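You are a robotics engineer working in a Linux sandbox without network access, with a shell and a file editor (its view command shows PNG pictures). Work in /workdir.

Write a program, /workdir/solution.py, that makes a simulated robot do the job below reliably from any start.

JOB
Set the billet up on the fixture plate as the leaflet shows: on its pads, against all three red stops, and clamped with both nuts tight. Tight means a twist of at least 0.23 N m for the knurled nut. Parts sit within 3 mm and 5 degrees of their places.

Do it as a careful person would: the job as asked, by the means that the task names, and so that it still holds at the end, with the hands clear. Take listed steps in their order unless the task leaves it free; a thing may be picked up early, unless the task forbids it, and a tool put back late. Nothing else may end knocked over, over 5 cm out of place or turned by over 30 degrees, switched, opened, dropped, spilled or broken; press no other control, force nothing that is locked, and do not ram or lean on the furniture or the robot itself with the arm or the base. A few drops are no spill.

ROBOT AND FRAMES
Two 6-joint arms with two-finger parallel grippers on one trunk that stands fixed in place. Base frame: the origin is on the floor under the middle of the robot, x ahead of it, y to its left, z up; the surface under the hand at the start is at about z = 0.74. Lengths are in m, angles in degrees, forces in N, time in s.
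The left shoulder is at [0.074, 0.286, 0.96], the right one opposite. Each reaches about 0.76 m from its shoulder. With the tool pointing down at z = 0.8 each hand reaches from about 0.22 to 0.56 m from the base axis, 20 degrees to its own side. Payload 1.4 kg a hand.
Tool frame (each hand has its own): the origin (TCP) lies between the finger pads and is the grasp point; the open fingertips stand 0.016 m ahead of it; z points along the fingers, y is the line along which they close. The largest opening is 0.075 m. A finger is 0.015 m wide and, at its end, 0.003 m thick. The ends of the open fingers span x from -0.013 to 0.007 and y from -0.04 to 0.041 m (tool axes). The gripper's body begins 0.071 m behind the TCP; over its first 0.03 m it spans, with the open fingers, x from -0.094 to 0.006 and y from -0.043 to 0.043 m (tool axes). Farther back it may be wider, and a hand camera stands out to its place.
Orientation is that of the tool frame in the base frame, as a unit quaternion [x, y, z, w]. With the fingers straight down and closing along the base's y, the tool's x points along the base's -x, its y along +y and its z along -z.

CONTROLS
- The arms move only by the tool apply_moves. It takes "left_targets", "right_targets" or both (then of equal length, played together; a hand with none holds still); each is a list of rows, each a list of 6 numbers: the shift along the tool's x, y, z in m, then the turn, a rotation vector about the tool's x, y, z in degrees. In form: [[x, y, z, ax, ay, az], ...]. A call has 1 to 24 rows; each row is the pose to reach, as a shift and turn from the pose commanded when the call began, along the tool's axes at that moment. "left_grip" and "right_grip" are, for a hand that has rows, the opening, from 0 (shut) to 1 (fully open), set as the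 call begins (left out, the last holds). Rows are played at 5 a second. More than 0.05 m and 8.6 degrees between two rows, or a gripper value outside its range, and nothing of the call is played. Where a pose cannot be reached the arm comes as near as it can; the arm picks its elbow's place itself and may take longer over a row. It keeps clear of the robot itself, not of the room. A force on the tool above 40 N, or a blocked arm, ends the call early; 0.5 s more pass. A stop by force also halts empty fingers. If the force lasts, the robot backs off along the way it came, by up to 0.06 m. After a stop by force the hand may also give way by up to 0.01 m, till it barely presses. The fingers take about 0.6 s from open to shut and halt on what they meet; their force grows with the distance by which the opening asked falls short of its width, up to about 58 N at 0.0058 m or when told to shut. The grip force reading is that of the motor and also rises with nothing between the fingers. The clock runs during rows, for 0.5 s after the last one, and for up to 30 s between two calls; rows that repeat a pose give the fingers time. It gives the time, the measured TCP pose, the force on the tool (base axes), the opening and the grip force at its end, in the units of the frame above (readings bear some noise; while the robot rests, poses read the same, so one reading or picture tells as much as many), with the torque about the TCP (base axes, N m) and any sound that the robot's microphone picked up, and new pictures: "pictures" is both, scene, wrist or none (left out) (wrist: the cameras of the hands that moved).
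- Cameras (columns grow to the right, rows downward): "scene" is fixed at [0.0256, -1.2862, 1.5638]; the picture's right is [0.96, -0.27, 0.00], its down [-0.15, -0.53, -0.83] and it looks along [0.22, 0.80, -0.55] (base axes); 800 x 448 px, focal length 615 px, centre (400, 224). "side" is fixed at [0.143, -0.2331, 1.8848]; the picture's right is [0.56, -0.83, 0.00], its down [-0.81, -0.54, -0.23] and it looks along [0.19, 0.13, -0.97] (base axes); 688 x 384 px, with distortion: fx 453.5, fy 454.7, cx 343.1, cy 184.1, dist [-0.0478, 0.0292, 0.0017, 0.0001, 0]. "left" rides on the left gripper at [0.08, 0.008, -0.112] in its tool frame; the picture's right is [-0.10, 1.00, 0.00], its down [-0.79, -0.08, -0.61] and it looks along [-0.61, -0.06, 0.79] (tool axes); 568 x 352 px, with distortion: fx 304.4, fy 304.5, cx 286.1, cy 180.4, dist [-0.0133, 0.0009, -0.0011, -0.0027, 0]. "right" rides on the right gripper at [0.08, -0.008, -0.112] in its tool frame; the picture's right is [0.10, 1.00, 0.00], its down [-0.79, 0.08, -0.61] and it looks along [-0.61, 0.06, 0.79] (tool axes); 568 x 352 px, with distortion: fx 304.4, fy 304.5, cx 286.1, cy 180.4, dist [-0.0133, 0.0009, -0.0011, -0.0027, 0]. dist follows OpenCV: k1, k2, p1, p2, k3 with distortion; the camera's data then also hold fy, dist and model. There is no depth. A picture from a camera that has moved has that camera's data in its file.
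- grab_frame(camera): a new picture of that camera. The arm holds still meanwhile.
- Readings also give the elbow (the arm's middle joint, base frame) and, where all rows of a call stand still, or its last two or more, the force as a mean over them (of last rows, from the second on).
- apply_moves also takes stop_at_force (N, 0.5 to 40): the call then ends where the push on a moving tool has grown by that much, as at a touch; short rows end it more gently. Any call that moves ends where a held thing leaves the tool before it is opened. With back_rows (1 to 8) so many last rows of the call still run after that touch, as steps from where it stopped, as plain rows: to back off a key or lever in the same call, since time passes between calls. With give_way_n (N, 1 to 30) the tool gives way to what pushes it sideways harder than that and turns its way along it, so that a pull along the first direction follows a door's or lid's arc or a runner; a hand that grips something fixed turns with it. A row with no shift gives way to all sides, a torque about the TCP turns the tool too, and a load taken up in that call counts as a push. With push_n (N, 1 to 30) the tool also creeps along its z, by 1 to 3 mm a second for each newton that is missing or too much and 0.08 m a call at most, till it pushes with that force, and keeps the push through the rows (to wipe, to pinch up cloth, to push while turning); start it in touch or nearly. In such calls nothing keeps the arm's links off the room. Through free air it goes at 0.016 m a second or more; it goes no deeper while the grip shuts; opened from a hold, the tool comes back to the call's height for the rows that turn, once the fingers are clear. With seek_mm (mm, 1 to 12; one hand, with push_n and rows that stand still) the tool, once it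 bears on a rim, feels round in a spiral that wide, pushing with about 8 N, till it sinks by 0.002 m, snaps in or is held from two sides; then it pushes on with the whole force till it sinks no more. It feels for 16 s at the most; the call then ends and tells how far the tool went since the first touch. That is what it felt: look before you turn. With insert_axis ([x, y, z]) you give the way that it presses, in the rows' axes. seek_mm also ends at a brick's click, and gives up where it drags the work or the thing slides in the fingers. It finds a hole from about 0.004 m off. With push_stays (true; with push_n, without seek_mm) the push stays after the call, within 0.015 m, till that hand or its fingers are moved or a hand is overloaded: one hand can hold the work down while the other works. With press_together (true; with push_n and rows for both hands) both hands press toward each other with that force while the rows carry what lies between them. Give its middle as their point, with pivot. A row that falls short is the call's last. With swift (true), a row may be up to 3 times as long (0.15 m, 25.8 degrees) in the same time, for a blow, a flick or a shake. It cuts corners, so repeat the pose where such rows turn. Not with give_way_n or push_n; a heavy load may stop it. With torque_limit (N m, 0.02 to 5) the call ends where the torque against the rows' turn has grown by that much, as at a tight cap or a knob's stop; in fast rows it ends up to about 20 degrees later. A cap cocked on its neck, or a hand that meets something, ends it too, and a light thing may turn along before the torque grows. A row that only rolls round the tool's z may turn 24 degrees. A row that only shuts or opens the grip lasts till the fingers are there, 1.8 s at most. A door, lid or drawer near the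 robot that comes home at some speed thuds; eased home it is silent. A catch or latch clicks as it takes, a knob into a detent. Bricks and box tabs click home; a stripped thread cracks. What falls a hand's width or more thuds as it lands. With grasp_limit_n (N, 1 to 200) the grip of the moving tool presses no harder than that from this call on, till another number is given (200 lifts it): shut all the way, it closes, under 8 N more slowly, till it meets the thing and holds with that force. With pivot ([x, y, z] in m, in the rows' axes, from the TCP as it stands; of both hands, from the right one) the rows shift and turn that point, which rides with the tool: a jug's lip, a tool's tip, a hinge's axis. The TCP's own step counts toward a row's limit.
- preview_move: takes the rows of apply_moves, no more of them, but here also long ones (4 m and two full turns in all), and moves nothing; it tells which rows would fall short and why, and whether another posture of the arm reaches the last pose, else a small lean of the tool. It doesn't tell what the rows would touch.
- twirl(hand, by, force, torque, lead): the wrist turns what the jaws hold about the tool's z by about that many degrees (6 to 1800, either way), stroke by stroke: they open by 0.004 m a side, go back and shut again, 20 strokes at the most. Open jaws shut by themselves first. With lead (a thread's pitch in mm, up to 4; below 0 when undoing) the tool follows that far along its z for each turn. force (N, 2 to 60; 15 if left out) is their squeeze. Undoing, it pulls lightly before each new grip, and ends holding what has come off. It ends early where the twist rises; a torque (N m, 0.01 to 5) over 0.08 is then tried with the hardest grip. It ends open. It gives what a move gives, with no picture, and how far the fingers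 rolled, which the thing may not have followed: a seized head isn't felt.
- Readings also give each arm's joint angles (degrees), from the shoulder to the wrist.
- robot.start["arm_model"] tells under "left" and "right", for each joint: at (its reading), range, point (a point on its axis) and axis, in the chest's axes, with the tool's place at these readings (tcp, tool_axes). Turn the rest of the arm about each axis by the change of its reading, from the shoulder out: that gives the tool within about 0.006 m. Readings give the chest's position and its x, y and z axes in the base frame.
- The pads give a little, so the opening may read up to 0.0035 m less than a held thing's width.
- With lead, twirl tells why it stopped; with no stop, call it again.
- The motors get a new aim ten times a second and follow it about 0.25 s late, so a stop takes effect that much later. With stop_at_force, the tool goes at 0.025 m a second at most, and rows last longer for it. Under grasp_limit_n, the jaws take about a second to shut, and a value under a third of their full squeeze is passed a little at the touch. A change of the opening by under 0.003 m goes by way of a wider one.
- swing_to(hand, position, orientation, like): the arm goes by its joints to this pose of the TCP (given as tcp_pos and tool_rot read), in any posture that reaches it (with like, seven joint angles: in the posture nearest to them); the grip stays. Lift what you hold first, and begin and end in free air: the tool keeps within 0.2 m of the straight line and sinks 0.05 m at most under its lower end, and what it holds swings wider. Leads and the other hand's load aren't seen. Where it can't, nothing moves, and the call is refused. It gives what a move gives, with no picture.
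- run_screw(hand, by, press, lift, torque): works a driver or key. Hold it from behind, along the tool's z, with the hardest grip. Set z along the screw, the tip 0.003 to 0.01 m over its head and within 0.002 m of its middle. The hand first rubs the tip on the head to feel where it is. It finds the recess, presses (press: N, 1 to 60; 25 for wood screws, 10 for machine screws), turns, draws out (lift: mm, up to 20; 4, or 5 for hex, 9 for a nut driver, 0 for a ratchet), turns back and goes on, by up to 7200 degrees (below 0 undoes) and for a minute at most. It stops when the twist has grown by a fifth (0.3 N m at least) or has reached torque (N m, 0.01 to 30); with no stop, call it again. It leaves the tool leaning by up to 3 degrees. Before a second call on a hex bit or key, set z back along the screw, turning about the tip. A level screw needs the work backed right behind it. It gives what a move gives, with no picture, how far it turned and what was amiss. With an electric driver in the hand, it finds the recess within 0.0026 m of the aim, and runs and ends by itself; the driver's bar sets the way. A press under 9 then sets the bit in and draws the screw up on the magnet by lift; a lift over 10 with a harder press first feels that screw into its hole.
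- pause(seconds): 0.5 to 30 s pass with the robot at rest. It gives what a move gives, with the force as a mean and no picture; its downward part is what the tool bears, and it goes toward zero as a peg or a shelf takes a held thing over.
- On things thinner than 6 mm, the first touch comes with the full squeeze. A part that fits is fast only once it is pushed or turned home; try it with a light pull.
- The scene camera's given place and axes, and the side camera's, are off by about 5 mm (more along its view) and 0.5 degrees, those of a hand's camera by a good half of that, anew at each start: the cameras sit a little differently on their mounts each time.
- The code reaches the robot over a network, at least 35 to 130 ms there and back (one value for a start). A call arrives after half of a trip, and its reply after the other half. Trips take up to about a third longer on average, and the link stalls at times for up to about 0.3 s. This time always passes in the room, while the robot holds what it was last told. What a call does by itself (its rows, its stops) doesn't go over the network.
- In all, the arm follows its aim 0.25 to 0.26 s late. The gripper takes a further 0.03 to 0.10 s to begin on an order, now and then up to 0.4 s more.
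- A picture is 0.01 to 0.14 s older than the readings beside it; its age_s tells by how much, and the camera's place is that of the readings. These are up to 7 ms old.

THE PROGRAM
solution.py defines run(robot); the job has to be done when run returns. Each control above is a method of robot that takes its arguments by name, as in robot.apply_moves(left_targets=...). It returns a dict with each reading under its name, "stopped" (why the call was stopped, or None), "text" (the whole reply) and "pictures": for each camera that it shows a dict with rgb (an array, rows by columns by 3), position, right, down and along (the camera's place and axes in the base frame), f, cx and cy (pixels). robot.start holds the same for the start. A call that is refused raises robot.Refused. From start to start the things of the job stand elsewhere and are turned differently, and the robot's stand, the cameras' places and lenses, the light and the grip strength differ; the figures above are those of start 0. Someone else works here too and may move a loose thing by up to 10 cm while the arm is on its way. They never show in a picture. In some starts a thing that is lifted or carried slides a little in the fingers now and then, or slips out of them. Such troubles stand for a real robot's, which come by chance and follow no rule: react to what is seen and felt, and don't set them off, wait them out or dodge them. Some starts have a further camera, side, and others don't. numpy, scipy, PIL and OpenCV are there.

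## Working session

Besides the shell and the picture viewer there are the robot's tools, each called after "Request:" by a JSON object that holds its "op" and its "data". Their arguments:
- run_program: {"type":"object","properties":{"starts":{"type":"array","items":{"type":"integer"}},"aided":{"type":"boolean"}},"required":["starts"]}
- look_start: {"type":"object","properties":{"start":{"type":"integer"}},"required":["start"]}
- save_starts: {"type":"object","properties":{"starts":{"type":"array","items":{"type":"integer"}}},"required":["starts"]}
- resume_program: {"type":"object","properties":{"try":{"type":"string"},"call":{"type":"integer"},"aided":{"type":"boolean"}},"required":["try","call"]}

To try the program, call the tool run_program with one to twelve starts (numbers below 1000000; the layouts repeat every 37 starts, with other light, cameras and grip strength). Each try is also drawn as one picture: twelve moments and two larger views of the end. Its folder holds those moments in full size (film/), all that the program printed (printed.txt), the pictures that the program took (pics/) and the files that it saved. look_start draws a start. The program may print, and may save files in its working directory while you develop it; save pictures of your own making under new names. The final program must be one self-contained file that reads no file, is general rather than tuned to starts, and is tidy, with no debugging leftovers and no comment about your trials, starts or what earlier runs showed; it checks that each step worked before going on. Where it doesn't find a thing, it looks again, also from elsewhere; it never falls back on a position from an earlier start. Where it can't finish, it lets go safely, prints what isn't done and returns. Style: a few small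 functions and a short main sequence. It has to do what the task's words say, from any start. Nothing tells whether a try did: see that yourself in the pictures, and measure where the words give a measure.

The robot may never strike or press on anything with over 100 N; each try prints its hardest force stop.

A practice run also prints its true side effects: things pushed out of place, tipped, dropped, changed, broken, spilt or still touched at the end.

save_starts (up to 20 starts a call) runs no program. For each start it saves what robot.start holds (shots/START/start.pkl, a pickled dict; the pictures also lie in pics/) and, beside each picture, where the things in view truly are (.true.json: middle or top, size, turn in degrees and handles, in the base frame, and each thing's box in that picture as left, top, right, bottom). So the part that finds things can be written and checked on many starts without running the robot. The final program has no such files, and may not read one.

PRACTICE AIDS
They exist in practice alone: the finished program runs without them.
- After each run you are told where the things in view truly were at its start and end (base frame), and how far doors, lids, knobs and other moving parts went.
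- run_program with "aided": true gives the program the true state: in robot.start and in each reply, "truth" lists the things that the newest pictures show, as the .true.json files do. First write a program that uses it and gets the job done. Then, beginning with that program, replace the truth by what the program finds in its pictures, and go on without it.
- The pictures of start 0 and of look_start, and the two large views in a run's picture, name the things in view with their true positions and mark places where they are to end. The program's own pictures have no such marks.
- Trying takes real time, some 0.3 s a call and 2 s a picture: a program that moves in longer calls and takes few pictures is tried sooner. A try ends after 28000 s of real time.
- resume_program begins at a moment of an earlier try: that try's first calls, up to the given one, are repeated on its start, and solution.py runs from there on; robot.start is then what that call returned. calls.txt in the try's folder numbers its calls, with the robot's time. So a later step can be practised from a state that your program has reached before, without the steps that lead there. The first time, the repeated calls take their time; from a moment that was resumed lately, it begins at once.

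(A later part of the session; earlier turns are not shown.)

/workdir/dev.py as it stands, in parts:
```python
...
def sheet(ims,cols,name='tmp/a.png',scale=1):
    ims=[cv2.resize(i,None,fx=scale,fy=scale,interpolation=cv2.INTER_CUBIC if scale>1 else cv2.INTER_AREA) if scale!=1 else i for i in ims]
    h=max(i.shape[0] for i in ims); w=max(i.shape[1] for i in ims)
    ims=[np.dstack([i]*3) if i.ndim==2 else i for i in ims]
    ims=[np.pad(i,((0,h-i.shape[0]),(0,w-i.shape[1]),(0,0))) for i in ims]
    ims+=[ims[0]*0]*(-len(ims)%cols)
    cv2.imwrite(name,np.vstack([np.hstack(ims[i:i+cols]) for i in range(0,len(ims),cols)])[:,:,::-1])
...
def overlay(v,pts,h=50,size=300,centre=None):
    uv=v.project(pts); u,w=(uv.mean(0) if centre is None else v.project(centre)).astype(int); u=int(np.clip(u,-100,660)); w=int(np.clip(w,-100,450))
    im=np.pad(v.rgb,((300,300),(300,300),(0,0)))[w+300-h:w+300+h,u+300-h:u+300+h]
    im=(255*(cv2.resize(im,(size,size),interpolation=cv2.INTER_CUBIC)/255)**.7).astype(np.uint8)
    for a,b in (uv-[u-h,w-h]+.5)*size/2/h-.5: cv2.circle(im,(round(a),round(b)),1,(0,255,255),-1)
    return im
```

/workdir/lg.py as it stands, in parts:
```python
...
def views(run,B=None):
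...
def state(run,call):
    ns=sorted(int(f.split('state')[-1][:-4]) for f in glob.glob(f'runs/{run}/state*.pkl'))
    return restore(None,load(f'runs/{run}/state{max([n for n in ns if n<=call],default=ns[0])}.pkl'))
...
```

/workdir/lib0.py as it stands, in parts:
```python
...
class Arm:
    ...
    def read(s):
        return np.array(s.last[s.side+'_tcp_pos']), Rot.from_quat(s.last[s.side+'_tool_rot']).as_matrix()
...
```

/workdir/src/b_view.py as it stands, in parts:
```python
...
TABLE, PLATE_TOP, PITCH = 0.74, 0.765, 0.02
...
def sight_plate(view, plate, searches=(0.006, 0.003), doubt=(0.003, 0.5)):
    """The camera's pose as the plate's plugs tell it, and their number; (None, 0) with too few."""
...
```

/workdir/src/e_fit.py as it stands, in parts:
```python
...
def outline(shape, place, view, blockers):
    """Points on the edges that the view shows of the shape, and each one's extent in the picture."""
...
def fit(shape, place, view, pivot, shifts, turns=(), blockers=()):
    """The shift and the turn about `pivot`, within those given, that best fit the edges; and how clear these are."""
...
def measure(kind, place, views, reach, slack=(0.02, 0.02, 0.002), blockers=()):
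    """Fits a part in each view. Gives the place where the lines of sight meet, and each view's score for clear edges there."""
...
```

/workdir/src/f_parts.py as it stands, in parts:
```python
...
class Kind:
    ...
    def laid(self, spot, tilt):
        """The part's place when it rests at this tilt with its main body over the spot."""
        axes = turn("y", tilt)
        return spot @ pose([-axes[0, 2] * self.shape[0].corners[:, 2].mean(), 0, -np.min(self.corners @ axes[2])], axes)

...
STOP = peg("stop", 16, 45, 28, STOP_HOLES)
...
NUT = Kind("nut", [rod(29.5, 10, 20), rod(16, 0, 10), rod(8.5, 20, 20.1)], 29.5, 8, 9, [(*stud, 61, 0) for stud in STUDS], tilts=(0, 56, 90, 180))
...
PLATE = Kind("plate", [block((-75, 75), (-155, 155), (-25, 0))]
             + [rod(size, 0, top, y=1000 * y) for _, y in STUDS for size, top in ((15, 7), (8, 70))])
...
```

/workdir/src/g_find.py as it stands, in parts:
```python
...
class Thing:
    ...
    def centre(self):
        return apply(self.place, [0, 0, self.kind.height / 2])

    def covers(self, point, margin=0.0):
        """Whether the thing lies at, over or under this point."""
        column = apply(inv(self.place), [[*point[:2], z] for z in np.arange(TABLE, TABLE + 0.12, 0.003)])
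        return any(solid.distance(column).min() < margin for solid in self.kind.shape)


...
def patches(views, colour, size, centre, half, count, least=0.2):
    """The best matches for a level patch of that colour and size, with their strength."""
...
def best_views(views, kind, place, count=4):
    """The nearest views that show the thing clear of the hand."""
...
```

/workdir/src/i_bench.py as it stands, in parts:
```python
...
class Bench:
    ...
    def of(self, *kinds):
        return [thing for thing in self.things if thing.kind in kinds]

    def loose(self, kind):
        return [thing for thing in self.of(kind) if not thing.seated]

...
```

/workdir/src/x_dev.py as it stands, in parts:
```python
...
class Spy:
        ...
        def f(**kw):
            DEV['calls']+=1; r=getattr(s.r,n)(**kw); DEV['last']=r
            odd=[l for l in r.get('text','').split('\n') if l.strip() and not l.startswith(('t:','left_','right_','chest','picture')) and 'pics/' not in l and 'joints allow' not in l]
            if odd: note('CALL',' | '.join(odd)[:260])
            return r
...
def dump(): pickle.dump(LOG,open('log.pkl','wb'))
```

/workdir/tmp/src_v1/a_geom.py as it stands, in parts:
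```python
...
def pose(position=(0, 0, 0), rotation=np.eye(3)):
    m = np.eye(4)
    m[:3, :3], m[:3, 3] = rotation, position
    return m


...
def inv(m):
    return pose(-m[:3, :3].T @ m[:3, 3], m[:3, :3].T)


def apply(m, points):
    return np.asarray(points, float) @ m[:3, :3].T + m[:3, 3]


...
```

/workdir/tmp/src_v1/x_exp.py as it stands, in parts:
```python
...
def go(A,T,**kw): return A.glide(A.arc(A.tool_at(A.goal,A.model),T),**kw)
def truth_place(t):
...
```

Request:
{"op": "run_program", "data": {"starts": [4,20,0,9], "aided": true}}

```text
start 4: the program ran to its end; ended at 1971 s after 899 calls; force stops 0; side effects: none; picture: runs/024_start4/film.png
truly, at the start (base frame, m): rest pad middle [0.238, 0.353, 0.753], turned -120.0 degrees; rest pad middle [0.4, 0.187, 0.753], turned -41.0 degrees; rest pad middle [0.227, 0.094, 0.753], turned 118.0 degrees; stop pin middle [0.596, 0.347, 0.762], turned -165.0 degrees; stop pin middle [0.539, 0.171, 0.762], turned -92.0 degrees; stop pin middle [0.473, 0.162, 0.762], turned 121.0 degrees; heel pillar middle [0.287, 0.364, 0.769], turned -176.0 degrees; heel pillar middle [0.496, 0.116, 0.769], turned 140.0 degrees; flat billet middle [0.548, -0.061, 0.755], turned -47.0 degrees; strap clamp middle [0.286, -0.205, 0.746], turned 71.0 degrees; clamp washer middle [0.552, -0.192, 0.76], turned -120.0 degrees; strap clamp middle [0.289, -0.351, 0.746], turned -103.0 degrees; clamp washer middle [0.523, -0.241, 0.76], turned -120.0 degrees; knurled nut middle [0.487, -0.332, 0.75], turned -35.0 degrees; knurled nut middle [0.564, -0.321, 0.75], turned 97.0 degrees; locator rack middle [0.39, 0.29, 0.75], turned -90.0 degrees
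truly, at the end (base frame, m): rest pad middle [0.39, 0.04, 0.764], turned -164.0 degrees; rest pad middle [0.35, 0.04, 0.764], turned -95.0 degrees; rest pad middle [0.37, -0.04, 0.764], turned 133.0 degrees; stop pin middle [0.41, -0.04, 0.774], turned -127.0 degrees; stop pin middle [0.411, 0.02, 0.774], turned -117.0 degrees; stop pin middle [0.37, 0.061, 0.774], turned 110.0 degrees; heel pillar middle [0.37, 0.12, 0.78], turned 80.0 degrees; heel pillar middle [0.37, -0.12, 0.779], turned 96.0 degrees; flat billet middle [0.375, 0.001, 0.793], turned -91.0 degrees; strap clamp middle [0.371, 0.086, 0.814], turned 90.0 degrees; clamp washer middle [0.37, 0.08, 0.822], turned -91.0 degrees; strap clamp middle [0.37, -0.087, 0.814], turned -89.0 degrees; clamp washer middle [0.369, -0.08, 0.822], turned -75.0 degrees; knurled nut middle [0.37, -0.08, 0.835], turned -3.0 degrees; knurled nut middle [0.37, 0.08, 0.835], turned 155.0 degrees; locator rack middle [0.39, 0.29, 0.75], turned -90.0 degrees
done
899 1415 137

start 20: the program ran to its end; ended at 1858 s after 874 calls; force stops 0; side effects: none; picture: runs/024_start20/film.png
truly, at the start (base frame, m): rest pad middle [0.546, 0.323, 0.753], turned -176.0 degrees; rest pad middle [0.397, 0.215, 0.761], turned -94.0 degrees; rest pad middle [0.31, 0.182, 0.753], turned -54.0 degrees; stop pin middle [0.349, 0.366, 0.762], turned 74.0 degrees; stop pin middle [0.325, 0.221, 0.762], turned 82.0 degrees; stop pin middle [0.591, -0.058, 0.762], turned 122.0 degrees; heel pillar middle [0.665, 0.333, 0.769], turned -154.0 degrees; heel pillar middle [0.604, 0.086, 0.769], turned 135.0 degrees; flat billet middle [0.566, -0.203, 0.755], turned -13.0 degrees; strap clamp middle [0.38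, -0.251, 0.746], turned 89.0 degrees; clamp washer middle [0.566, -0.357, 0.76], turned -98.0 degrees; strap clamp middle [0.338, -0.383, 0.746], turned 62.0 degrees; clamp washer middle [0.559, -0.412, 0.76], turned -98.0 degrees; knurled nut middle [0.484, -0.359, 0.75], turned -57.0 degrees; knurled nut middle [0.428, -0.45, 0.75], turned 93.0 degrees; locator rack middle [0.447, 0.212, 0.75], turned -94.0 degrees
truly, at the end (base frame, m): rest pad middle [0.4, -0.01, 0.764], turned -170.0 degrees; rest pad middle [0.42, -0.09, 0.764], turned -25.0 degrees; stop pin middle [0.42, 0.011, 0.774], turned -17.0 degrees; stop pin middle [0.461, -0.03, 0.774], turned 50.0 degrees; stop pin middle [0.46, -0.09, 0.774], turned 121.0 degrees; heel pillar middle [0.42, -0.17, 0.779], turned 115.0 degrees; heel pillar middle [0.42, 0.07, 0.78], turned 76.0 degrees; flat billet middle [0.425, -0.049, 0.793], turned 89.0 degrees; strap clamp middle [0.42, -0.137, 0.814], turned -89.0 degrees; clamp washer middle [0.42, 0.03, 0.822], turned -54.0 degrees; strap clamp middle [0.42, 0.035, 0.814], turned 90.0 degrees; clamp washer middle [0.419, -0.13, 0.822], turned -53.0 degrees; knurled nut middle [0.42, 0.03, 0.835], turned 45.0 degrees; knurled nut middle [0.42, -0.13, 0.835], turned 150.0 degrees; washer stand middle [0.562, -0.384, 0.751], turned -98.0 degrees; locator rack middle [0.447, 0.212, 0.75], turned -94.0 degrees
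done
874 1314 102

start 0: the program ran to its end; ended at 1930 s after 903 calls; force stops 0; side effects: none; picture: runs/024_start0/film.png
truly, at the start (base frame, m): rest pad middle [0.367, 0.264, 0.748], turned -175.0 degrees; rest pad middle [0.333, 0.157, 0.761], turned -91.0 degrees; rest pad middle [0.302, 0.048, 0.753], turned 120.0 degrees; stop pin middle [0.263, 0.144, 0.762], turned -88.0 degrees; stop pin middle [0.542, 0.089, 0.762], turned 56.0 degrees; stop pin middle [0.62, 0.221, 0.762], turned -27.0 degrees; heel pillar middle [0.483, -0.028, 0.769], turned -129.0 degrees; heel pillar middle [0.214, -0.019, 0.769], turned 44.0 degrees; flat billet middle [0.558, -0.233, 0.755], turned 1.0 degrees; strap clamp middle [0.324, -0.417, 0.746], turned -114.0 degrees; clamp washer middle [0.507, -0.435, 0.76], turned -89.0 degrees; strap clamp middle [0.309, -0.578, 0.746], turned 39.0 degrees; clamp washer middle [0.508, -0.491, 0.76], turned -89.0 degrees; knurled nut middle [0.504, -0.339, 0.75], turned -50.0 degrees; knurled nut middle [0.46, -0.578, 0.75], turned 76.0 degrees; locator rack middle [0.383, 0.156, 0.75], turned -91.0 degrees
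truly, at the end (base frame, m): rest pad middle [0.35, -0.11, 0.764], turned -151.0 degrees; rest pad middle [0.39, -0.11, 0.764], turned 46.0 degrees; stop pin middle [0.41, -0.19, 0.774], turned -134.0 degrees; stop pin middle [0.37, -0.089, 0.774], turned -7.0 degrees; stop pin middle [0.411, -0.13, 0.774], turned -64.0 degrees; heel pillar middle [0.37, -0.03, 0.78], turned -143.0 degrees; heel pillar middle [0.37, -0.27, 0.779], turned -17.0 degrees; flat billet middle [0.375, -0.149, 0.793], turned 89.0 degrees; strap clamp middle [0.369, -0.237, 0.814], turned -90.0 degrees; clamp washer middle [0.371, -0.07, 0.822], turned -28.0 degrees; strap clamp middle [0.37, -0.063, 0.814], turned 91.0 degrees; clamp washer middle [0.369, -0.231, 0.822], turned -45.0 degrees; knurled nut middle [0.37, -0.23, 0.835], turned 128.0 degrees; washer stand middle [0.506, -0.463, 0.751], turned -90.0 degrees; locator rack middle [0.383, 0.156, 0.75], turned -91.0 degrees
done
903 1387 103

start 9: the program ran to its end; ended at 1978 s after 945 calls; force stops 0; side effects: none; picture: runs/024_start9/film.png
truly, at the start (base frame, m): rest pad middle [0.49, 0.356, 0.753], turned -4.0 degrees; rest pad middle [0.344, 0.285, 0.753], turned -128.0 degrees; rest pad middle [0.292, 0.103, 0.753], turned 155.0 degrees; stop pin middle [0.509, 0.031, 0.762], turned -32.0 degrees; stop pin middle [0.296, -0.005, 0.762], turned 151.0 degrees; stop pin middle [0.59, 0.065, 0.762], turned 44.0 degrees; heel pillar middle [0.557, 0.114, 0.769], turned -20.0 degrees; heel pillar middle [0.513, -0.092, 0.769], turned 25.0 degrees; flat billet middle [0.609, -0.029, 0.755], turned -137.0 degrees; strap clamp middle [0.324, -0.315, 0.746], turned -108.0 degrees; clamp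 washer middle [0.638, -0.292, 0.76], turned -94.0 degrees; strap clamp middle [0.401, -0.398, 0.746], turned -89.0 degrees; clamp washer middle [0.635, -0.348, 0.76], turned -94.0 degrees; knurled nut middle [0.388, -0.281, 0.75], turned -84.0 degrees; knurled nut middle [0.515, -0.366, 0.75], turned -64.0 degrees; locator rack middle [0.46, 0.243, 0.75], turned -105.0 degrees
truly, at the end (base frame, m): rest pad middle [0.4, -0.01, 0.764], turned -96.0 degrees; rest pad middle [0.42, -0.09, 0.764], turned -49.0 degrees; rest pad middle [0.44, -0.01, 0.764], turned 154.0 degrees; stop pin middle [0.461, -0.03, 0.774], turned -81.0 degrees; stop pin middle [0.42, 0.011, 0.774], turned 134.0 degrees; stop pin middle [0.46, -0.09, 0.774], turned 27.0 degrees; heel pillar middle [0.42, 0.07, 0.78], turned -96.0 degrees; heel pillar middle [0.42, -0.17, 0.78], turned 9.0 degrees; flat billet middle [0.425, -0.049, 0.793], turned -91.0 degrees; strap clamp middle [0.42, -0.136, 0.814], turned -89.0 degrees; clamp washer middle [0.42, 0.03, 0.822], turned -51.0 degrees; strap clamp middle [0.421, 0.034, 0.814], turned 91.0 degrees; clamp washer middle [0.42, -0.13, 0.822], turned -48.0 degrees; knurled nut middle [0.42, 0.03, 0.835], turned 0.0 degrees; knurled nut middle [0.42, -0.13, 0.835], turned 19.0 degrees; locator rack middle [0.46, 0.243, 0.75], turned -105.0 degrees
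done
945 1408 122
```

```bash
cd /workdir; awk 'NR%6==0' tmp/load.txt | head; cat > st.sh <<'E'
# usage: st.sh RUNPREFIX : odd events per start
for d in runs/$1_*; do echo "== $d $(tail -1 $d/printed.txt | cut -c1-80)"; grep -E "TROUBLE|CALL|search|END|confirm False|insert .* \[.* .* (1[0-9]|2[0-9]|[7-9])\.[0-9]?\] \[|plan .*\]\]$" $d/notes.txt | grep -v "torque grew" | cut -c1-${2:-150} | head -${3:-25}; done
E
bash st.sh 024; grep -E "stroke|thread|tighten|confirm|billet" runs/024_start4/notes.txt | cut -c1-110 | sed -n 1,62p
```

```text
20:49:40 720 1.32 0.69 0.74 1/149 21039 18
20:52:41 1676 1.73 1.76 1.19 2/147 21093 18
20:55:41 1688 1.04 1.39 1.14 1/149 21149 18
20:58:41 1712 0.76 1.06 1.05 2/148 21203 18
21:01:42 1729 0.45 0.83 0.96 2/148 21258 18
21:04:42 1731 0.07 0.49 0.81 2/148 21314 18
21:07:42 1734 0.16 0.36 0.70 1/147 21368 18
21:10:42 1382 0.21 0.26 0.59 4/142 21423 15
== runs/024_start0 903 1387 103
189 insert 0 0 [ 0.1 -0.1] [ 5.1 -9.2 12.7] [-0.  2.  4.]
194 insert 0 0 [0.1 0.3] [ 4.4 -7.9 11.8] [-1.  1.  2.]
202 insert 1 0 [0.4 0.4] [ 7.4 -9.2 11.3] [-1.  1.  3.]
210 insert -1 0 [-1.3 -1.7] [ 2.3 -9.  11.4] [-2.  3.  3.]
216 insert 0 0 [-0.6 -0.3] [ 4.9 -8.6 11.5] [-1.  1.  2.]
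222 insert 2 0 [-0.2 -0.6] [  7.6 -10.6  11.4] [-1.  2.  3.]
227 insert -2 0 [0.4 0.2] [-1.1  2.1  9.7] [-5.  4.  6.]
241 insert 0 -0.8 [ 0.1 -0.7] [  4.  -10.   11.8] [-1.  1.  3.]
248 insert 0 0 [-0.  -0.3] [ 4.6 -8.9 10.9] [-2.  3.  4.]
== runs/024_start20 874 1314 102
147 insert 0 0 [-0.5 -0.2] [-1.3  1.  11.1] [0. 0. 7.]
== runs/024_start4 899 1415 137
269 plan stop left (135, 0, 0) 4.2 18.1 [[0.25, 0.03, 0.75], [-0.0, -1.0, 0.0]]
370 confirm False [-3.2 -0.9  0.1  0.   0.  -1.1]
== runs/024_start9 945 1408 122
93 plan pad left (140, 0, 0) 2.9 17.8 [[0.33, 0.31, 0.75], [0.5, 0.87, 0.0]]
192 insert 0 0 [-0.2  0.3] [ 7.8 -9.  13.4] [-2.  1.  3.]
201 insert 0 0 [-1.  -0.1] [ 8.4 -9.  12.2] [-2.  2.  4.]
205 insert 1 0 [0.2 0.2] [ 9.3 -9.6 12.3] [-1.  2.  2.]
210 insert -1 0 [0.5 0.2] [-2.   1.  11.3] [-8. 10. 10.]
219 insert 0 0 [-0.2 -0.5] [ 8.4 -9.8 12.6] [-0.  1.  3.]
226 insert 2 0 [-0.5 -0.1] [  9.6 -11.9  12.4] [-2.  0.  3.]
230 insert -2 0 [-0.4 -0.2] [-1.8  1.7 10.9] [-5.  8. 10.]
238 insert 0 0.8 [ 0.5 -0.2] [ 9.8 -8.  12.5] [-1.  2.  4.]
243 insert 0 -0.8 [0.1 0.5] [  8.  -10.2  12.4] [-2.  1.  5.]
252 insert 0 0 [ 2.7 -0. ] [11.1 -7.7 12.3] [-1.  1.  4.]
260 insert 3.2 0 [-1.7 -0. ] [  9.8 -14.   12.4] [-1.  2.  2.]
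268 insert -3.2 0 [0.4 1.2] [-0.9  3.4  9.9] [-5.  7. 10.]
275 insert 4.5 0 [0.2 0.4] [ 11.6 -14.4  12.6] [-2.  1.  3.]
596 insert 0 0 [-0.3 -0.3] [-0.8 -0.3  7.8] [ 1. -0.  6.]
127 confirm True [-0.4  0.1 -0.3  0.   0.   0. ]
159 confirm True [-0.  -0.2 -0.4  0.   0.   0. ]
191 confirm True [ 0.2 -0.   0.1  0.   0.   0. ]
227 confirm True [ 0.1  0.4 -0.6  0.   0.   0. ]
261 confirm True [ 0.3  0.3 -0.5  0.   0.   0. ]
334 confirm True [ 0.3 -0.2 -1.   0.   0.   0. ]
334 plan billet left (30, 0, 0) 1.6 4.2 direct
360 billet low [-5.3 -7.4  2.6] [-0. -0. -1.]
361 billet [2.8 4.9 4.1] [-4. -1.  0.]
362 billet [2.8 5.  3.1] [-4. -1.  6.]
363 billet [1.3 1.  1.6] [-1.  3.  5.]
370 confirm False [-3.2 -0.9  0.1  0.   0.  -1.1]
370 plan billet left (0, 0, 0) 0.5 1.7 direct
393 billet low [-5.6 -6.2  1.4] [ 1. -2. -4.]
394 billet [3.3 3.  2.2] [-3. -6.  2.]
395 billet [3.3 3.2 1.8] [-2. -6.  5.]
396 billet [2.9 2.7 1.1] [-0. -0.  1.]
403 confirm True [ 1.5 -1.4 -0.1  0.   0.  -0.5]
432 confirm True [-0.1 -0.2  0.1  0.   0.   0. ]
468 confirm True [-0.1 -0.3  0.1  0.   0.   0. ]
499 confirm True [-0.8  0.3 -0.1  0.   0.   0.2]
526 confirm True [-0.8  0.1 -0.   0.   0.   0.2]
553 confirm True [ 0.1 -0.5 -0.4  0.   0.   0. ]
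582 confirm True [ 0.1 -0.2 -0.7  0.   0.   0. ]
607 thread 175 0.9 [ -2.   2. -12.]
613 tighten right 0 175
619 stroke 0 169 [ 0.3  1.8 -2.4] [-0.14, 0.12, 0.01] 0.0291
626 stroke 0 169 [ 0.4  1.8 -1.1] [-0.2, 0.04, 0.04] 0.0285
633 stroke 0 169 [ 0.6  1.3 -0.5] [-0.26, 0.35, 0.05] 0.0278
640 stroke 0 169 [ 0.1  1.7 -0.4] [-0.45, 0.66, 0.07] 0.0288
647 stroke 0 169 [-0.4  1.9 -1.1] [-0.2, 0.09, 0.04] 0.0288
654 stroke 0 169 [-0.1  1.8 -1.7] [-0.03, -0.11, 0.05] 0.0278
661 stroke 0 169 [-0.  2. -1.] [0.2, -0.28, 0.05] 0.0285
668 stroke 0 169 [ 0.5  1.6 -1. ] [-0.23, 0.06, 0.06] 0.0288
676 stroke 0 169 [ 0.5  1.6 -1.5] [-0.19, 0.14, 0.03] 0.0282
684 stroke 0 169 [ 0.4  1.7 -1.9] [-0.25, 0.5, 0.08] 0.0282
691 stroke 0 169 [ 0.5  1.7 -1.3] [-0.24, 0.17, 0.06] 0.0288
698 stroke 0 168 [ 0.4  1.5 -2.5] [-0.37, 0.36, 0.23] 0.0285
704 stroke 1 40 [-0.1  3.6 -1.7] [-0.08, -0.1, 0.04] 0.0282
709 stroke 2 4 [-0.5  4.2 -2.5] [-0.12, -0.08, -0.21] 0.0278
716 confirm True [ 0.2 -0.  -1.5 -0.   0.   0. ]
745 thread 170 0.6 [ -4.  -3. -10.]
753 tighten left 0 175
758 stroke 0 170 [-0.4 -1.5  2.7] [0.05, 0.26, 0.06] 0.0288
765 stroke 0 170 [-0.4 -1.5  2.2] [0.06, 0.22, 0.01] 0.0275
774 stroke 0 170 [-0.6 -1.9  0.5] [0.19, 0.26, 0.04] 0.0285
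781 stroke 0 170 [-0.2 -1.2 -0.1] [0.02, 0.31, 0.01] 0.0291
789 stroke 0 169 [ 0.2 -1.1  0.4] [0.06, 0.27, 0.02] 0.0282
796 stroke 0 169 [-0.5 -2.   0.7] [-0.08, 0.12, 0.08] 0.0278
803 stroke 0 169 [ 0.  -1.3  0.9] [0.19, 0.35, 0.06] 0.0288
810 stroke 0 169 [-0.  -0.9  1. ] [0.14, 0.35, 0.0] 0.0288
817 stroke 0 169 [-0.1 -1.5  0.9] [0.06, 0.38, 0.02] 0.0278
824 stroke 0 169 [-0.1 -1.7  0.7] [-0.03, 0.27, 0.02] 0.0285
831 stroke 0 169 [-0.1 -1.5  0.8] [-0.01, 0.16, 0.1] 0.0288
838 stroke 0 168 [ 0.6 -0.2  0.1] [0.29, 0.4, 0.22] 0.0282
844 stroke 1 26 [ 3.   1.2 -0.2] [-0.19, -0.06, -0.03] 0.0285
850 stroke 2 5 [2.7 1.4 1.6] [-0.11, 0.01, -0.36] 0.0288
858 confirm True [-0.1 -0.3 -1.7  0.  -0.  -0. ]
863 tighten right 0 175
867 stroke 1 7 [0.  2.5 0.4] [-0.07, -0.03, -0.24] 0.0278
873 stroke 2 10 [0.1 1.4 0.5] [-0.06, 0.0, -0.25] 0.0278
881 tighten left 0 175
```

View /workdir/runs/024_start9/film.png

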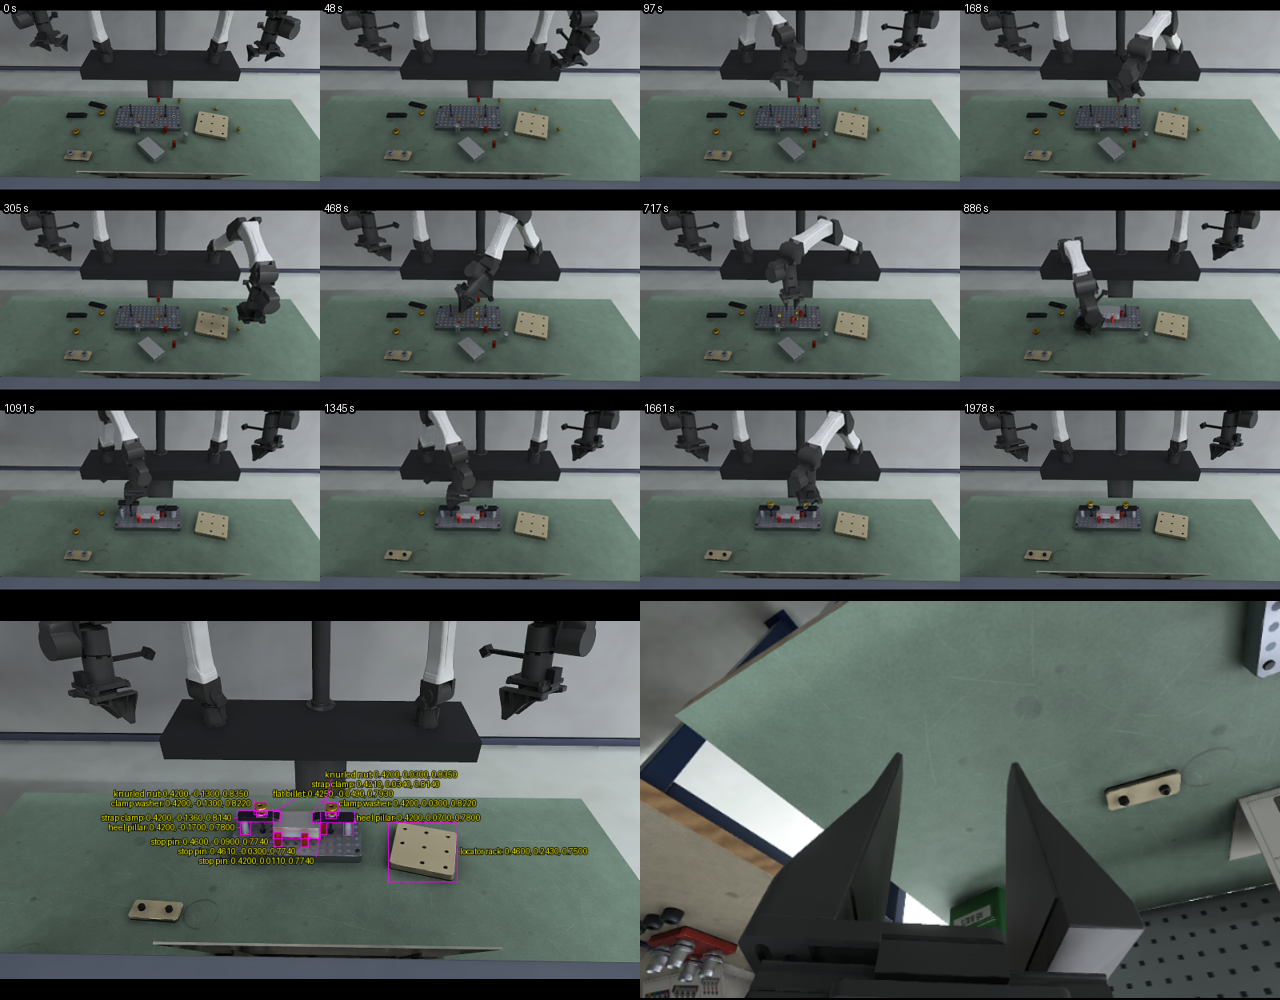

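```bash
cd /workdir && cp solution.py tmp/sol_024.py && cp -r src tmp/src_v2 && pkill -f "sleep 30"
sed -n 1,62p runs/024_start9/notes.txt | grep -v "plugs\|refine" | cut -c1-140; ls runs/024_start9/*.pkl | head -30 | tr '\n' ' '; grep -n "^2[4-6][0-9] " runs/024_start0/notes.txt | cut -c1-120;  grep "^2[6-9][0-9] " runs/024_start4/notes.txt | cut -c1-120
```

```text
93 stock [14, 14] lea0.79 rac1.44 was1.05 bil1.16 str1.31 str1.19 nut1.72 nut1.59 sto1.39 sto1.31 sto1.06 pad1.40 pad1.02 pad0.43 was0.99 wa
93 --- checkpoint
93 plan pad left (140, 0, 0) 2.9 17.8 [[0.33, 0.31, 0.75], [0.5, 0.87, 0.0]]
97 approach [(0.9, array([ 0.8, -1.4,  1.4])), (0.57, array([ 8.1, -2.4, -5.1]))]
102 gripped 0.0145 [-0.5 -0.9  0.3]
110 --- checkpoint
110 plan pad left (5, 0, 0) 0.2 0.4 direct
116 approach [(1.88, array([-1.2, -1.7, -0.8]))]
123 gripped 0.0145 [ 0.4 -0.3  1.3]
128 line up [-1.9 -0.6 -2.2] [1.45 1.46 1.43 0.53 0.69] [-0.3  0.1 -0.2]
131 insert 0 0 [-0.7 -0. ] [ 0.1 -0.7 -0.1] [ 1. -2.  2.]
133 --- checkpoint
137 confirm True [-0.2  0.1 -0.3  0.   0.   0. ]
137 --- checkpoint
137 plan pad left (0, 0, 0) 0.1 0.7 direct
145 approach [(1.51, array([ 1.6, -3. , -1.5]))]
152 gripped 0.0145 [-0.3  0.5  0.4]
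157 line up [-0.1 -0.2 -1.2] [1.53 1.6  1.63 1.16 0.5 ] [0.1 0.1 0.1]
161 insert 0 0 [-0.2  0.1] [-0.5 -0.3 -0.6] [0. 1. 4.]
163 --- checkpoint
169 confirm True [ 0.2  0.2 -0.2  0.   0.   0. ]
169 --- checkpoint
169 plan pad left (50, 0, 0) 2.8 7.0 direct
176 approach [(1.03, array([2.2, 8.6, 0.2])), (0.6, array([ 4.6, 14.5,  5.8]))]
183 gripped 0.0145 [-0.9  0.9  0.3]
188 line up [-1.2 -1.9 -1.4] [1.33 1.33 0.5  0.29 0.24] [0.5 0.6 0.3]
192 insert 0 0 [-0.2  0.3] [ 7.8 -9.  13.4] [-2.  1.  3.]
194 line up [-1.3 -2.2 -0.8] [1.22 1.29 0.37 0.39 0.4 ] [0.4 0.1 0.2]
201 insert 0 0 [-1.  -0.1] [ 8.4 -9.  12.2] [-2.  2.  4.]
205 insert 1 0 [0.2 0.2] [ 9.3 -9.6 12.3] [-1.  2.  2.]
210 insert -1 0 [0.5 0.2] [-2.   1.  11.3] [-8. 10. 10.]
212 line up [-2.4 -3.  -1. ] [1.31 1.32 0.39 0.53 0.6 ] [-0.  -0.4 -0. ]
219 insert 0 0 [-0.2 -0.5] [ 8.4 -9.8 12.6] [-0.  1.  3.]
226 insert 2 0 [-0.5 -0.1] [  9.6 -11.9  12.4] [-2.  0.  3.]
230 insert -2 0 [-0.4 -0.2] [-1.8  1.7 10.9] [-5.  8. 10.]
238 insert 0 0.8 [ 0.5 -0.2] [ 9.8 -8.  12.5] [-1.  2.  4.]
243 insert 0 -0.8 [0.1 0.5] [  8.  -10.2  12.4] [-2.  1.  5.]
245 line up [-1.1 -2.  -0.8] [1.06 1.1  0.28 0.2  0.29] [-0.3  0.1 -0.2]
252 insert 0 0 [ 2.7 -0. ] [11.1 -7.7 12.3] [-1.  1.  4.]
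260 insert 3.2 0 [-1.7 -0. ] [  9.8 -14.   12.4] [-1.  2.  2.]
268 insert -3.2 0 [0.4 1.2] [-0.9  3.4  9.9] [-5.  7. 10.]
275 insert 4.5 0 [0.2 0.4] [ 11.6 -14.4  12.6] [-2.  1.  3.]
runs/024_start9/log.pkl runs/024_start9/state110.pkl runs/024_start9/state133.pkl runs/024_start9/state137.pkl runs/024_start9/state163.pkl runs/024_start9/state169.pkl runs/024_start9/state283.pkl runs/024_start9/state291.pkl runs/024_start9/state316.pkl runs/024_start9/state324.pkl runs/024_start9/state331.pkl runs/024_start9/state358.pkl runs/024_start9/state366.pkl runs/024_start9/state393.pkl runs/024_start9/state399.pkl runs/024_start9/state432.pkl runs/024_start9/state437.pkl runs/024_start9/state465.pkl runs/024_start9/state473.pkl runs/024_start9/state500.pkl runs/024_start9/state508.pkl runs/024_start9/state534.pkl runs/024_start9/state539.pkl runs/024_start9/state564.pkl runs/024_start9/state569.pkl runs/024_start9/state598.pkl runs/024_start9/state602.pkl runs/024_start9/state627.pkl runs/024_start9/state632.pkl runs/024_start9/state660.pkl 54:241 insert 0 -0.8 [ 0.1 -0.7] [  4.  -10.   11.8] [-1.  1.  3.]
55:243 plugs 34
56:243 line up [-1.9 -2.   1.2] [1.35 1.36 0.09 0.36 0.36] [0.3 0.  0.2]
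57:248 insert 0 0 [-0.  -0.3] [ 4.6 -8.9 10.9] [-2.  3.  4.]
58:251 insert 3.2 0 [-0.7  0.2] [  7.7 -11.   11. ] [-1.  4.  4.]
59:258 insert -3.2 0 [ 0.1 -0.5] [-3.8  1.3 -0.8] [-0. -0.  1.]
60:260 --- checkpoint
61:267 plugs 37
62:267 plugs 65
63:267 refine [1.71 1.06] [ 0.  -0.6 -0.7]
64:267 confirm True [ 0.  -0.6 -0.7  0.   0.   0. ]
65:267 --- checkpoint
66:267 plan stop right (5, 0, 0) 0.2 0.4 direct
261 plugs 55
261 plugs 51
261 refine [2.33 1.83] [ 0.3  0.3 -0.5]
261 confirm True [ 0.3  0.3 -0.5  0.   0.   0. ]
261 --- checkpoint
261 plan stop left (15, 0, 0) 0.5 1.0 direct
269 approach [(1.26, array([ 2.7, -2.2,  1.2]))]
269 refine [1.67 1.32] [-0.  -0.1  0.9]
269 --- checkpoint
269 plan stop left (135, 0, 0) 4.2 18.1 [[0.25, 0.03, 0.75], [-0.0, -1.0, 0.0]]
276 approach [(1.39, array([1.3, 0.5, 0. ])), (0.5, array([ 19.1,   0.2, -16.6]))]
276 refine [1.45 1.7 ] [-0.4 -0.2  1.4]
281 refine [1.44 1.69 1.68] [-0.1 -0.4  0.5]
284 gripped 0.0147 [ 0.   0.4 -1.3]
293 --- checkpoint
293 plan stop right (-45, 0, 0) 3.5 7.4 direct
299 approach [(1.57, array([ 3.1, -4.7,  1.8]))]
299 refine [1.78 1.62] [-0.1 -0.3 -0.3]
299 --- checkpoint
299 plan stop right (65, 0, 0) 3.0 10.8 direct
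```

```bash
cd /workdir && cat > tmp/v6.py <<'E'
exec(open('lg.py').read())
B=state('024_start4',261); V,N=views('024_start4',B)
cs=[c for c in V if 261<c<=281]; print(cs)
ims=[]
for pair in (cs[:2],cs[2:4]):
    vs=[V[c] for c in pair]
    t=max(B.loose(STOP),key=lambda t:t.centre[1])
    print([(x['centre'],x['tilt']) for x in vs[-1].truth if x['name']=='stop pin' and x['centre'][1]>.3])
    for strength,patch in patches(vs,'red',(.016,.016),np.r_[t.centre[:2],.778],(.04,.04),1):
        for tilt in (0,180):
            place=STOP.laid(pose([*patch[:2,3],TABLE]),tilt)
            p,s=measure(STOP,place,vs,.007)
            ln=np.array([np.linalg.norm(outline(STOP.shape,p,v,())[1],axis=1).sum() for v in vs])
            print(pair,strength,tilt,s,(p-place)[:3,3]*1000,ln,s@ln)
            for v in vs: ims.append(overlay(v,outline(STOP.shape,p,v,[])[0],50,300))
sheet(ims,4)
E
python - < tmp/v6.py
```

```text
[266, 269, 272, 276, 281]
[([0.596, 0.347, 0.762], 0)]
[266, 269] 0.8548769 0 [1.94 0.49] [ 1.03 -1.74 -1.22] [164.03 204.67] 417.78913935591004
[266, 269] 0.8548769 180 [1.67 1.26] [ 0.76 -0.16  1.11] [238.96 246.8 ] 711.8790602128162
[([0.596, 0.347, 0.762], 0)]
[272, 276] 0.89572215 0 [0.78 2.25] [ 0.75 -0.79 -1.66] [238.54 134.07] 488.0241189967235
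[272, 276] 0.89572215 180 [1.34 1.65] [1.88 0.19 1.93] [283.67 197.86] 706.5354731740691
```

View /workdir/tmp/a.png

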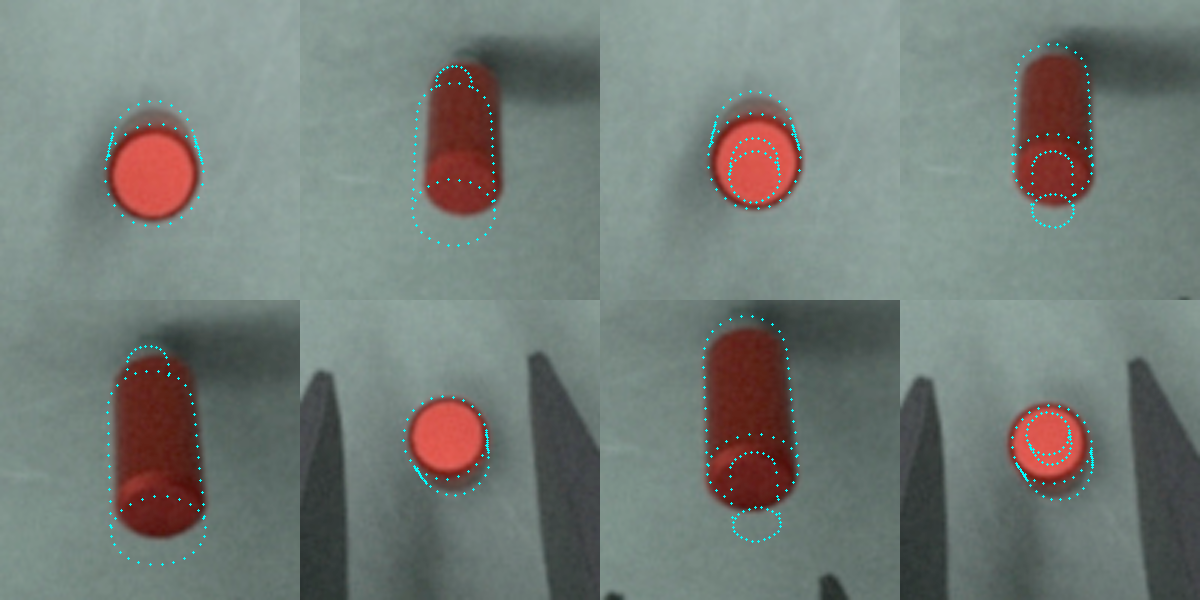

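```bash
cd /workdir && cat > tmp/v7.py <<'E'
exec(open('lg.py').read()); exec(open('src/x_exp.py').read().split('def go(')[1].split('\n',1)[1])
import sys
def cal_err(run):
    B=state(run,0); V,N=views(run,B); rows=[]
    for c,v in V.items():
        for t in v.truth or []:
            if t['name'] not in ('stop pin','knurled nut','rest pad') or t['tilt']>3: continue
            K,p=truth_place(t); cen=np.array(t['centre'])
            if cen[2]>.78: continue
            if K is not NUT and cen[2]>.763 and abs(cen[2]-.7635)<.002 or abs(cen[2]-.7735)<.002 and K is STOP: p[2,3]=.752
            d=np.linalg.norm(v.eye-cen)
            if d>.3 or not best_views([v],K,p): continue
            pl=null_space([cen-v.eye]).T
            m,s=fit(K.shape,p,v,cen,.014*pl)
            if s>1.5: rows.append((c,v.side=='left',cen,v.eye,m[:3],v.q,d))
    return rows
out={r:cal_err(r) for r in ('024_start4','024_start20','024_start0','024_start9')}
for r,rows in out.items():
    A=[];b=[]
    for c,l,cen,eye,m,q,d in rows:
        pl=null_space([cen-eye]).T
        A.append(pl@np.array([[1,0,-cen[1]],[0,1,cen[0]-.4],[0,0,0]])); b.append(pl@m)
    x=np.linalg.lstsq(np.vstack(A),np.concatenate(b),rcond=None)[0]
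    e=np.array([np.linalg.norm(a@x-k) for a,k in zip(A,b)])*1000
    print(r,len(rows),'gauge',x*[1e3,1e3,57.3],'median/90/max',np.percentile(e,[50,90,100]))
    for k in np.argsort(-e)[:6]:
        c,l,cen,eye,m,q,d=rows[k]; pl=null_space([cen-eye]).T
        print('   ',c,'L' if l else 'R',cen,'err',pl.T@(b[k]-A[k]@x)*1000,'q',q.round())
E
python - < tmp/v7.py
```

```text
024_start4 89 gauge [2.44 3.59 0.37] median/90/max [2.02 3.97 6.25]
    269 L [0.6  0.35 0.76] err [-5.01  0.93 -3.61] q [ 6. 66. 34. 65.  1.  2.]
    272 L [0.6  0.35 0.76] err [-4.51  0.35 -3.87] q [ 4. 60. 50. 50.  1.  2.]
    139 L [0.47 0.16 0.76] err [ 3.01 -2.22  4.57] q [-18.  42.  96.  42.  -1.  -5.]
    235 L [0.41 0.02 0.77] err [ 0.4   2.98 -3.88] q [-22.  50.  64.  65.  -1.  35.]
    204 L [0.54 0.17 0.76] err [-3.95 -0.24 -2.56] q [-15.  70.  38.  67.  -1.  -3.]
    340 L [0.41 0.02 0.77] err [ 1.69  1.49 -3.98] q [-21.  58.  48.  57.  36.  61.]
024_start20 72 gauge [-6.98 -4.64 -0.88] median/90/max [1.53 3.53 5.61]
    177 R [0.33 0.22 0.76] err [-0.38  3.48  4.38] q [64. 70. 40. 52.  1.  3.]
    177 R [0.31 0.18 0.75] err [-0.68  3.99  3.16] q [64. 70. 40. 52.  1.  3.]
    172 R [0.33 0.22 0.76] err [0.13 3.54 3.3 ] q [64. 68. 32. 62.  1.  3.]
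    172 R [0.31 0.18 0.75] err [-0.22  4.06  2.43] q [64. 68. 32. 62.  1.  3.]
    545 R [ 0.48 -0.36  0.75] err [-2.19 -1.99 -2.45] q [-23.  43.  83.  51.  -0.   6.]
    169 R [0.33 0.22 0.76] err [-0.34  3.57  1.05] q [  70.   63.   47.   67.    0. -110.]
024_start0 76 gauge [-2.81  0.44  0.02] median/90/max [1.55 3.84 7.28]
    280 R [0.26 0.14 0.76] err [-2.99  6.09  2.63] q [65. 67. 44. 64. -1.  7.]
    276 R [0.26 0.14 0.76] err [-2.69  5.44  1.84] q [65. 66. 34. 74. -1.  7.]
    96 R [0.33 0.16 0.76] err [1.97 3.96 2.7 ] q [53. 39. 82. 57.  8. 85.]
    103 R [0.3  0.05 0.75] err [-2.01  4.43  1.72] q [56. 54. 72. 53. -1. -2.]
    98 R [0.3  0.05 0.75] err [-2.13  4.35  1.33] q [55. 51. 67. 62. -1. -3.]
    341 L [0.62 0.22 0.76] err [-2.26  2.38 -2.39] q [-7. 67. 33. 59.  4.  7.]
024_start9 63 gauge [-5.92 -8.85 -1.17] median/90/max [1.75 3.05 5.88]
    443 R [ 0.46 -0.09  0.77] err [5.16 2.81 0.35] q [22. 69. 28. 80. -0. 48.]
    373 L [0.59 0.07 0.76] err [-1.88  2.67 -2.56] q [-23.  68.  32.  55.   2.   5.]
    605 R [ 0.52 -0.37  0.75] err [ 3.25  0.15 -1.99] q [   6.   72.   31.   71.    9. -102.]
    145 L [0.49 0.36 0.75] err [-1.74  3.21 -0.81] q [ 7. 52. 63. 64. -0.  6.]
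    324 L [0.51 0.03 0.76] err [-0.74 -2.93 -1.68] q [ -31.   44.   74.   61.    1. -107.]
    516 R [ 0.52 -0.37  0.75] err [-2.36 -0.1  -2.  ] q [-22.  28. 110.  37.   5.  64.]
```

```bash
cd /workdir && cat > tmp/v8.py <<'E'
exec(open('lg.py').read()); exec(open('src/x_exp.py').read().split('def go(')[1].split('\n',1)[1])
for run in ('024_start4','024_start20','024_start0','024_start9'):
    B=state(run,0); V,N=views(run,B); rows=[]; sights=[]
    c0=min(int(f.split('state')[-1][:-4]) for f in glob.glob(f'runs/{run}/state*.pkl'))
    for c,v in V.items():
        cam,n=sight_plate(v,B.plate,(.008,.004),(.005,1))
        if n>=20: sights.append((c,v.side=='left',v.q,inv(B.plate)@cam,n,v.opening))
        for t in v.truth or []:
            if t['name'] not in ('stop pin','knurled nut','rest pad') or t['tilt']>3: continue
            K,p=truth_place(t); cen=np.array(t['centre'])
            if cen[2]>.78 or B.of(PLATE)[0].covers(cen): continue
            d=np.linalg.norm(v.eye-cen)
            if d>.33 or not best_views([v],K,p): continue
            pl=null_space([cen-v.eye]).T
            m,s=fit(K.shape,p,v,cen,.016*pl)
            if s>1.4: rows.append((c,v.side=='left',v.q,cen,apply(inv(v.pose),cen+m[:3]),v.opening))
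    for A in B.arms: A.robot=None
    pickle.dump((c0,B.plate,[dict(mount=A.mount,base=A.base,model=A.model,tips=A.tips,lens=[v for v in V.values() if v.arm is A][0].lens) for A in B.arms],sights,rows),open(f'tmp/cal_{run}.pkl','wb'))
    print(run,len(sights),len(rows),[A.model for A in B.arms])
E
python - < tmp/v8.py
```

```text
024_start4 81 48 [array([ 0.33, -0.28, -0.43, -1.54,  0.01,  1.2 ,  0.86,  0.27,  0.91, -0.05,  0.  , -0.  ,  0.01, -0.1 ,  0.37, -0.18]), array([ 0.59, -0.36,  0.01, -0.69,  0.68,  3.01,  0.94,  0.2 ,  0.85,  0.08,  0.  ,  0.  , -0.  , -0.36, -0.16,  0.11])]
024_start20 73 45 [array([-0.99, -0.21,  0.13,  2.02, -0.11, -0.57,  0.46,  0.32,  1.1 , -0.27,  0.  ,  0.  ,  0.  , -0.19,  0.07, -0.17]), array([-0.88,  0.12, -0.79,  0.98, -0.51, -1.16,  0.55,  0.3 ,  0.89, -0.24,  0.  , -0.  ,  0.  ,  0.14,  0.5 ,  0.21])]
024_start0 71 40 [array([ 0.63,  0.06, -0.64,  0.66,  1.25, -1.05,  0.35,  0.27,  1.05,  0.03,  0.  , -0.  ,  0.  , -0.19, -0.15, -0.34]), array([-0.36,  0.47, -1.08,  0.98, -1.58,  0.73,  0.4 ,  0.31,  0.92, -0.12, -0.  , -0.  ,  0.01, -0.18,  0.08,  0.34])]
024_start9 79 52 [array([-1.48, -0.38,  0.27,  2.31,  0.15,  1.27,  0.46,  0.31,  1.07, -0.26, -0.  ,  0.  ,  0.  , -0.21,  0.28,  0.19]), array([-1.1 ,  0.  , -0.5 , -0.28,  0.1 ,  0.05,  0.59,  0.29,  0.93, -0.11,  0.  , -0.  , -0.  , -0.04,  0.2 ,  0.19])]
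```

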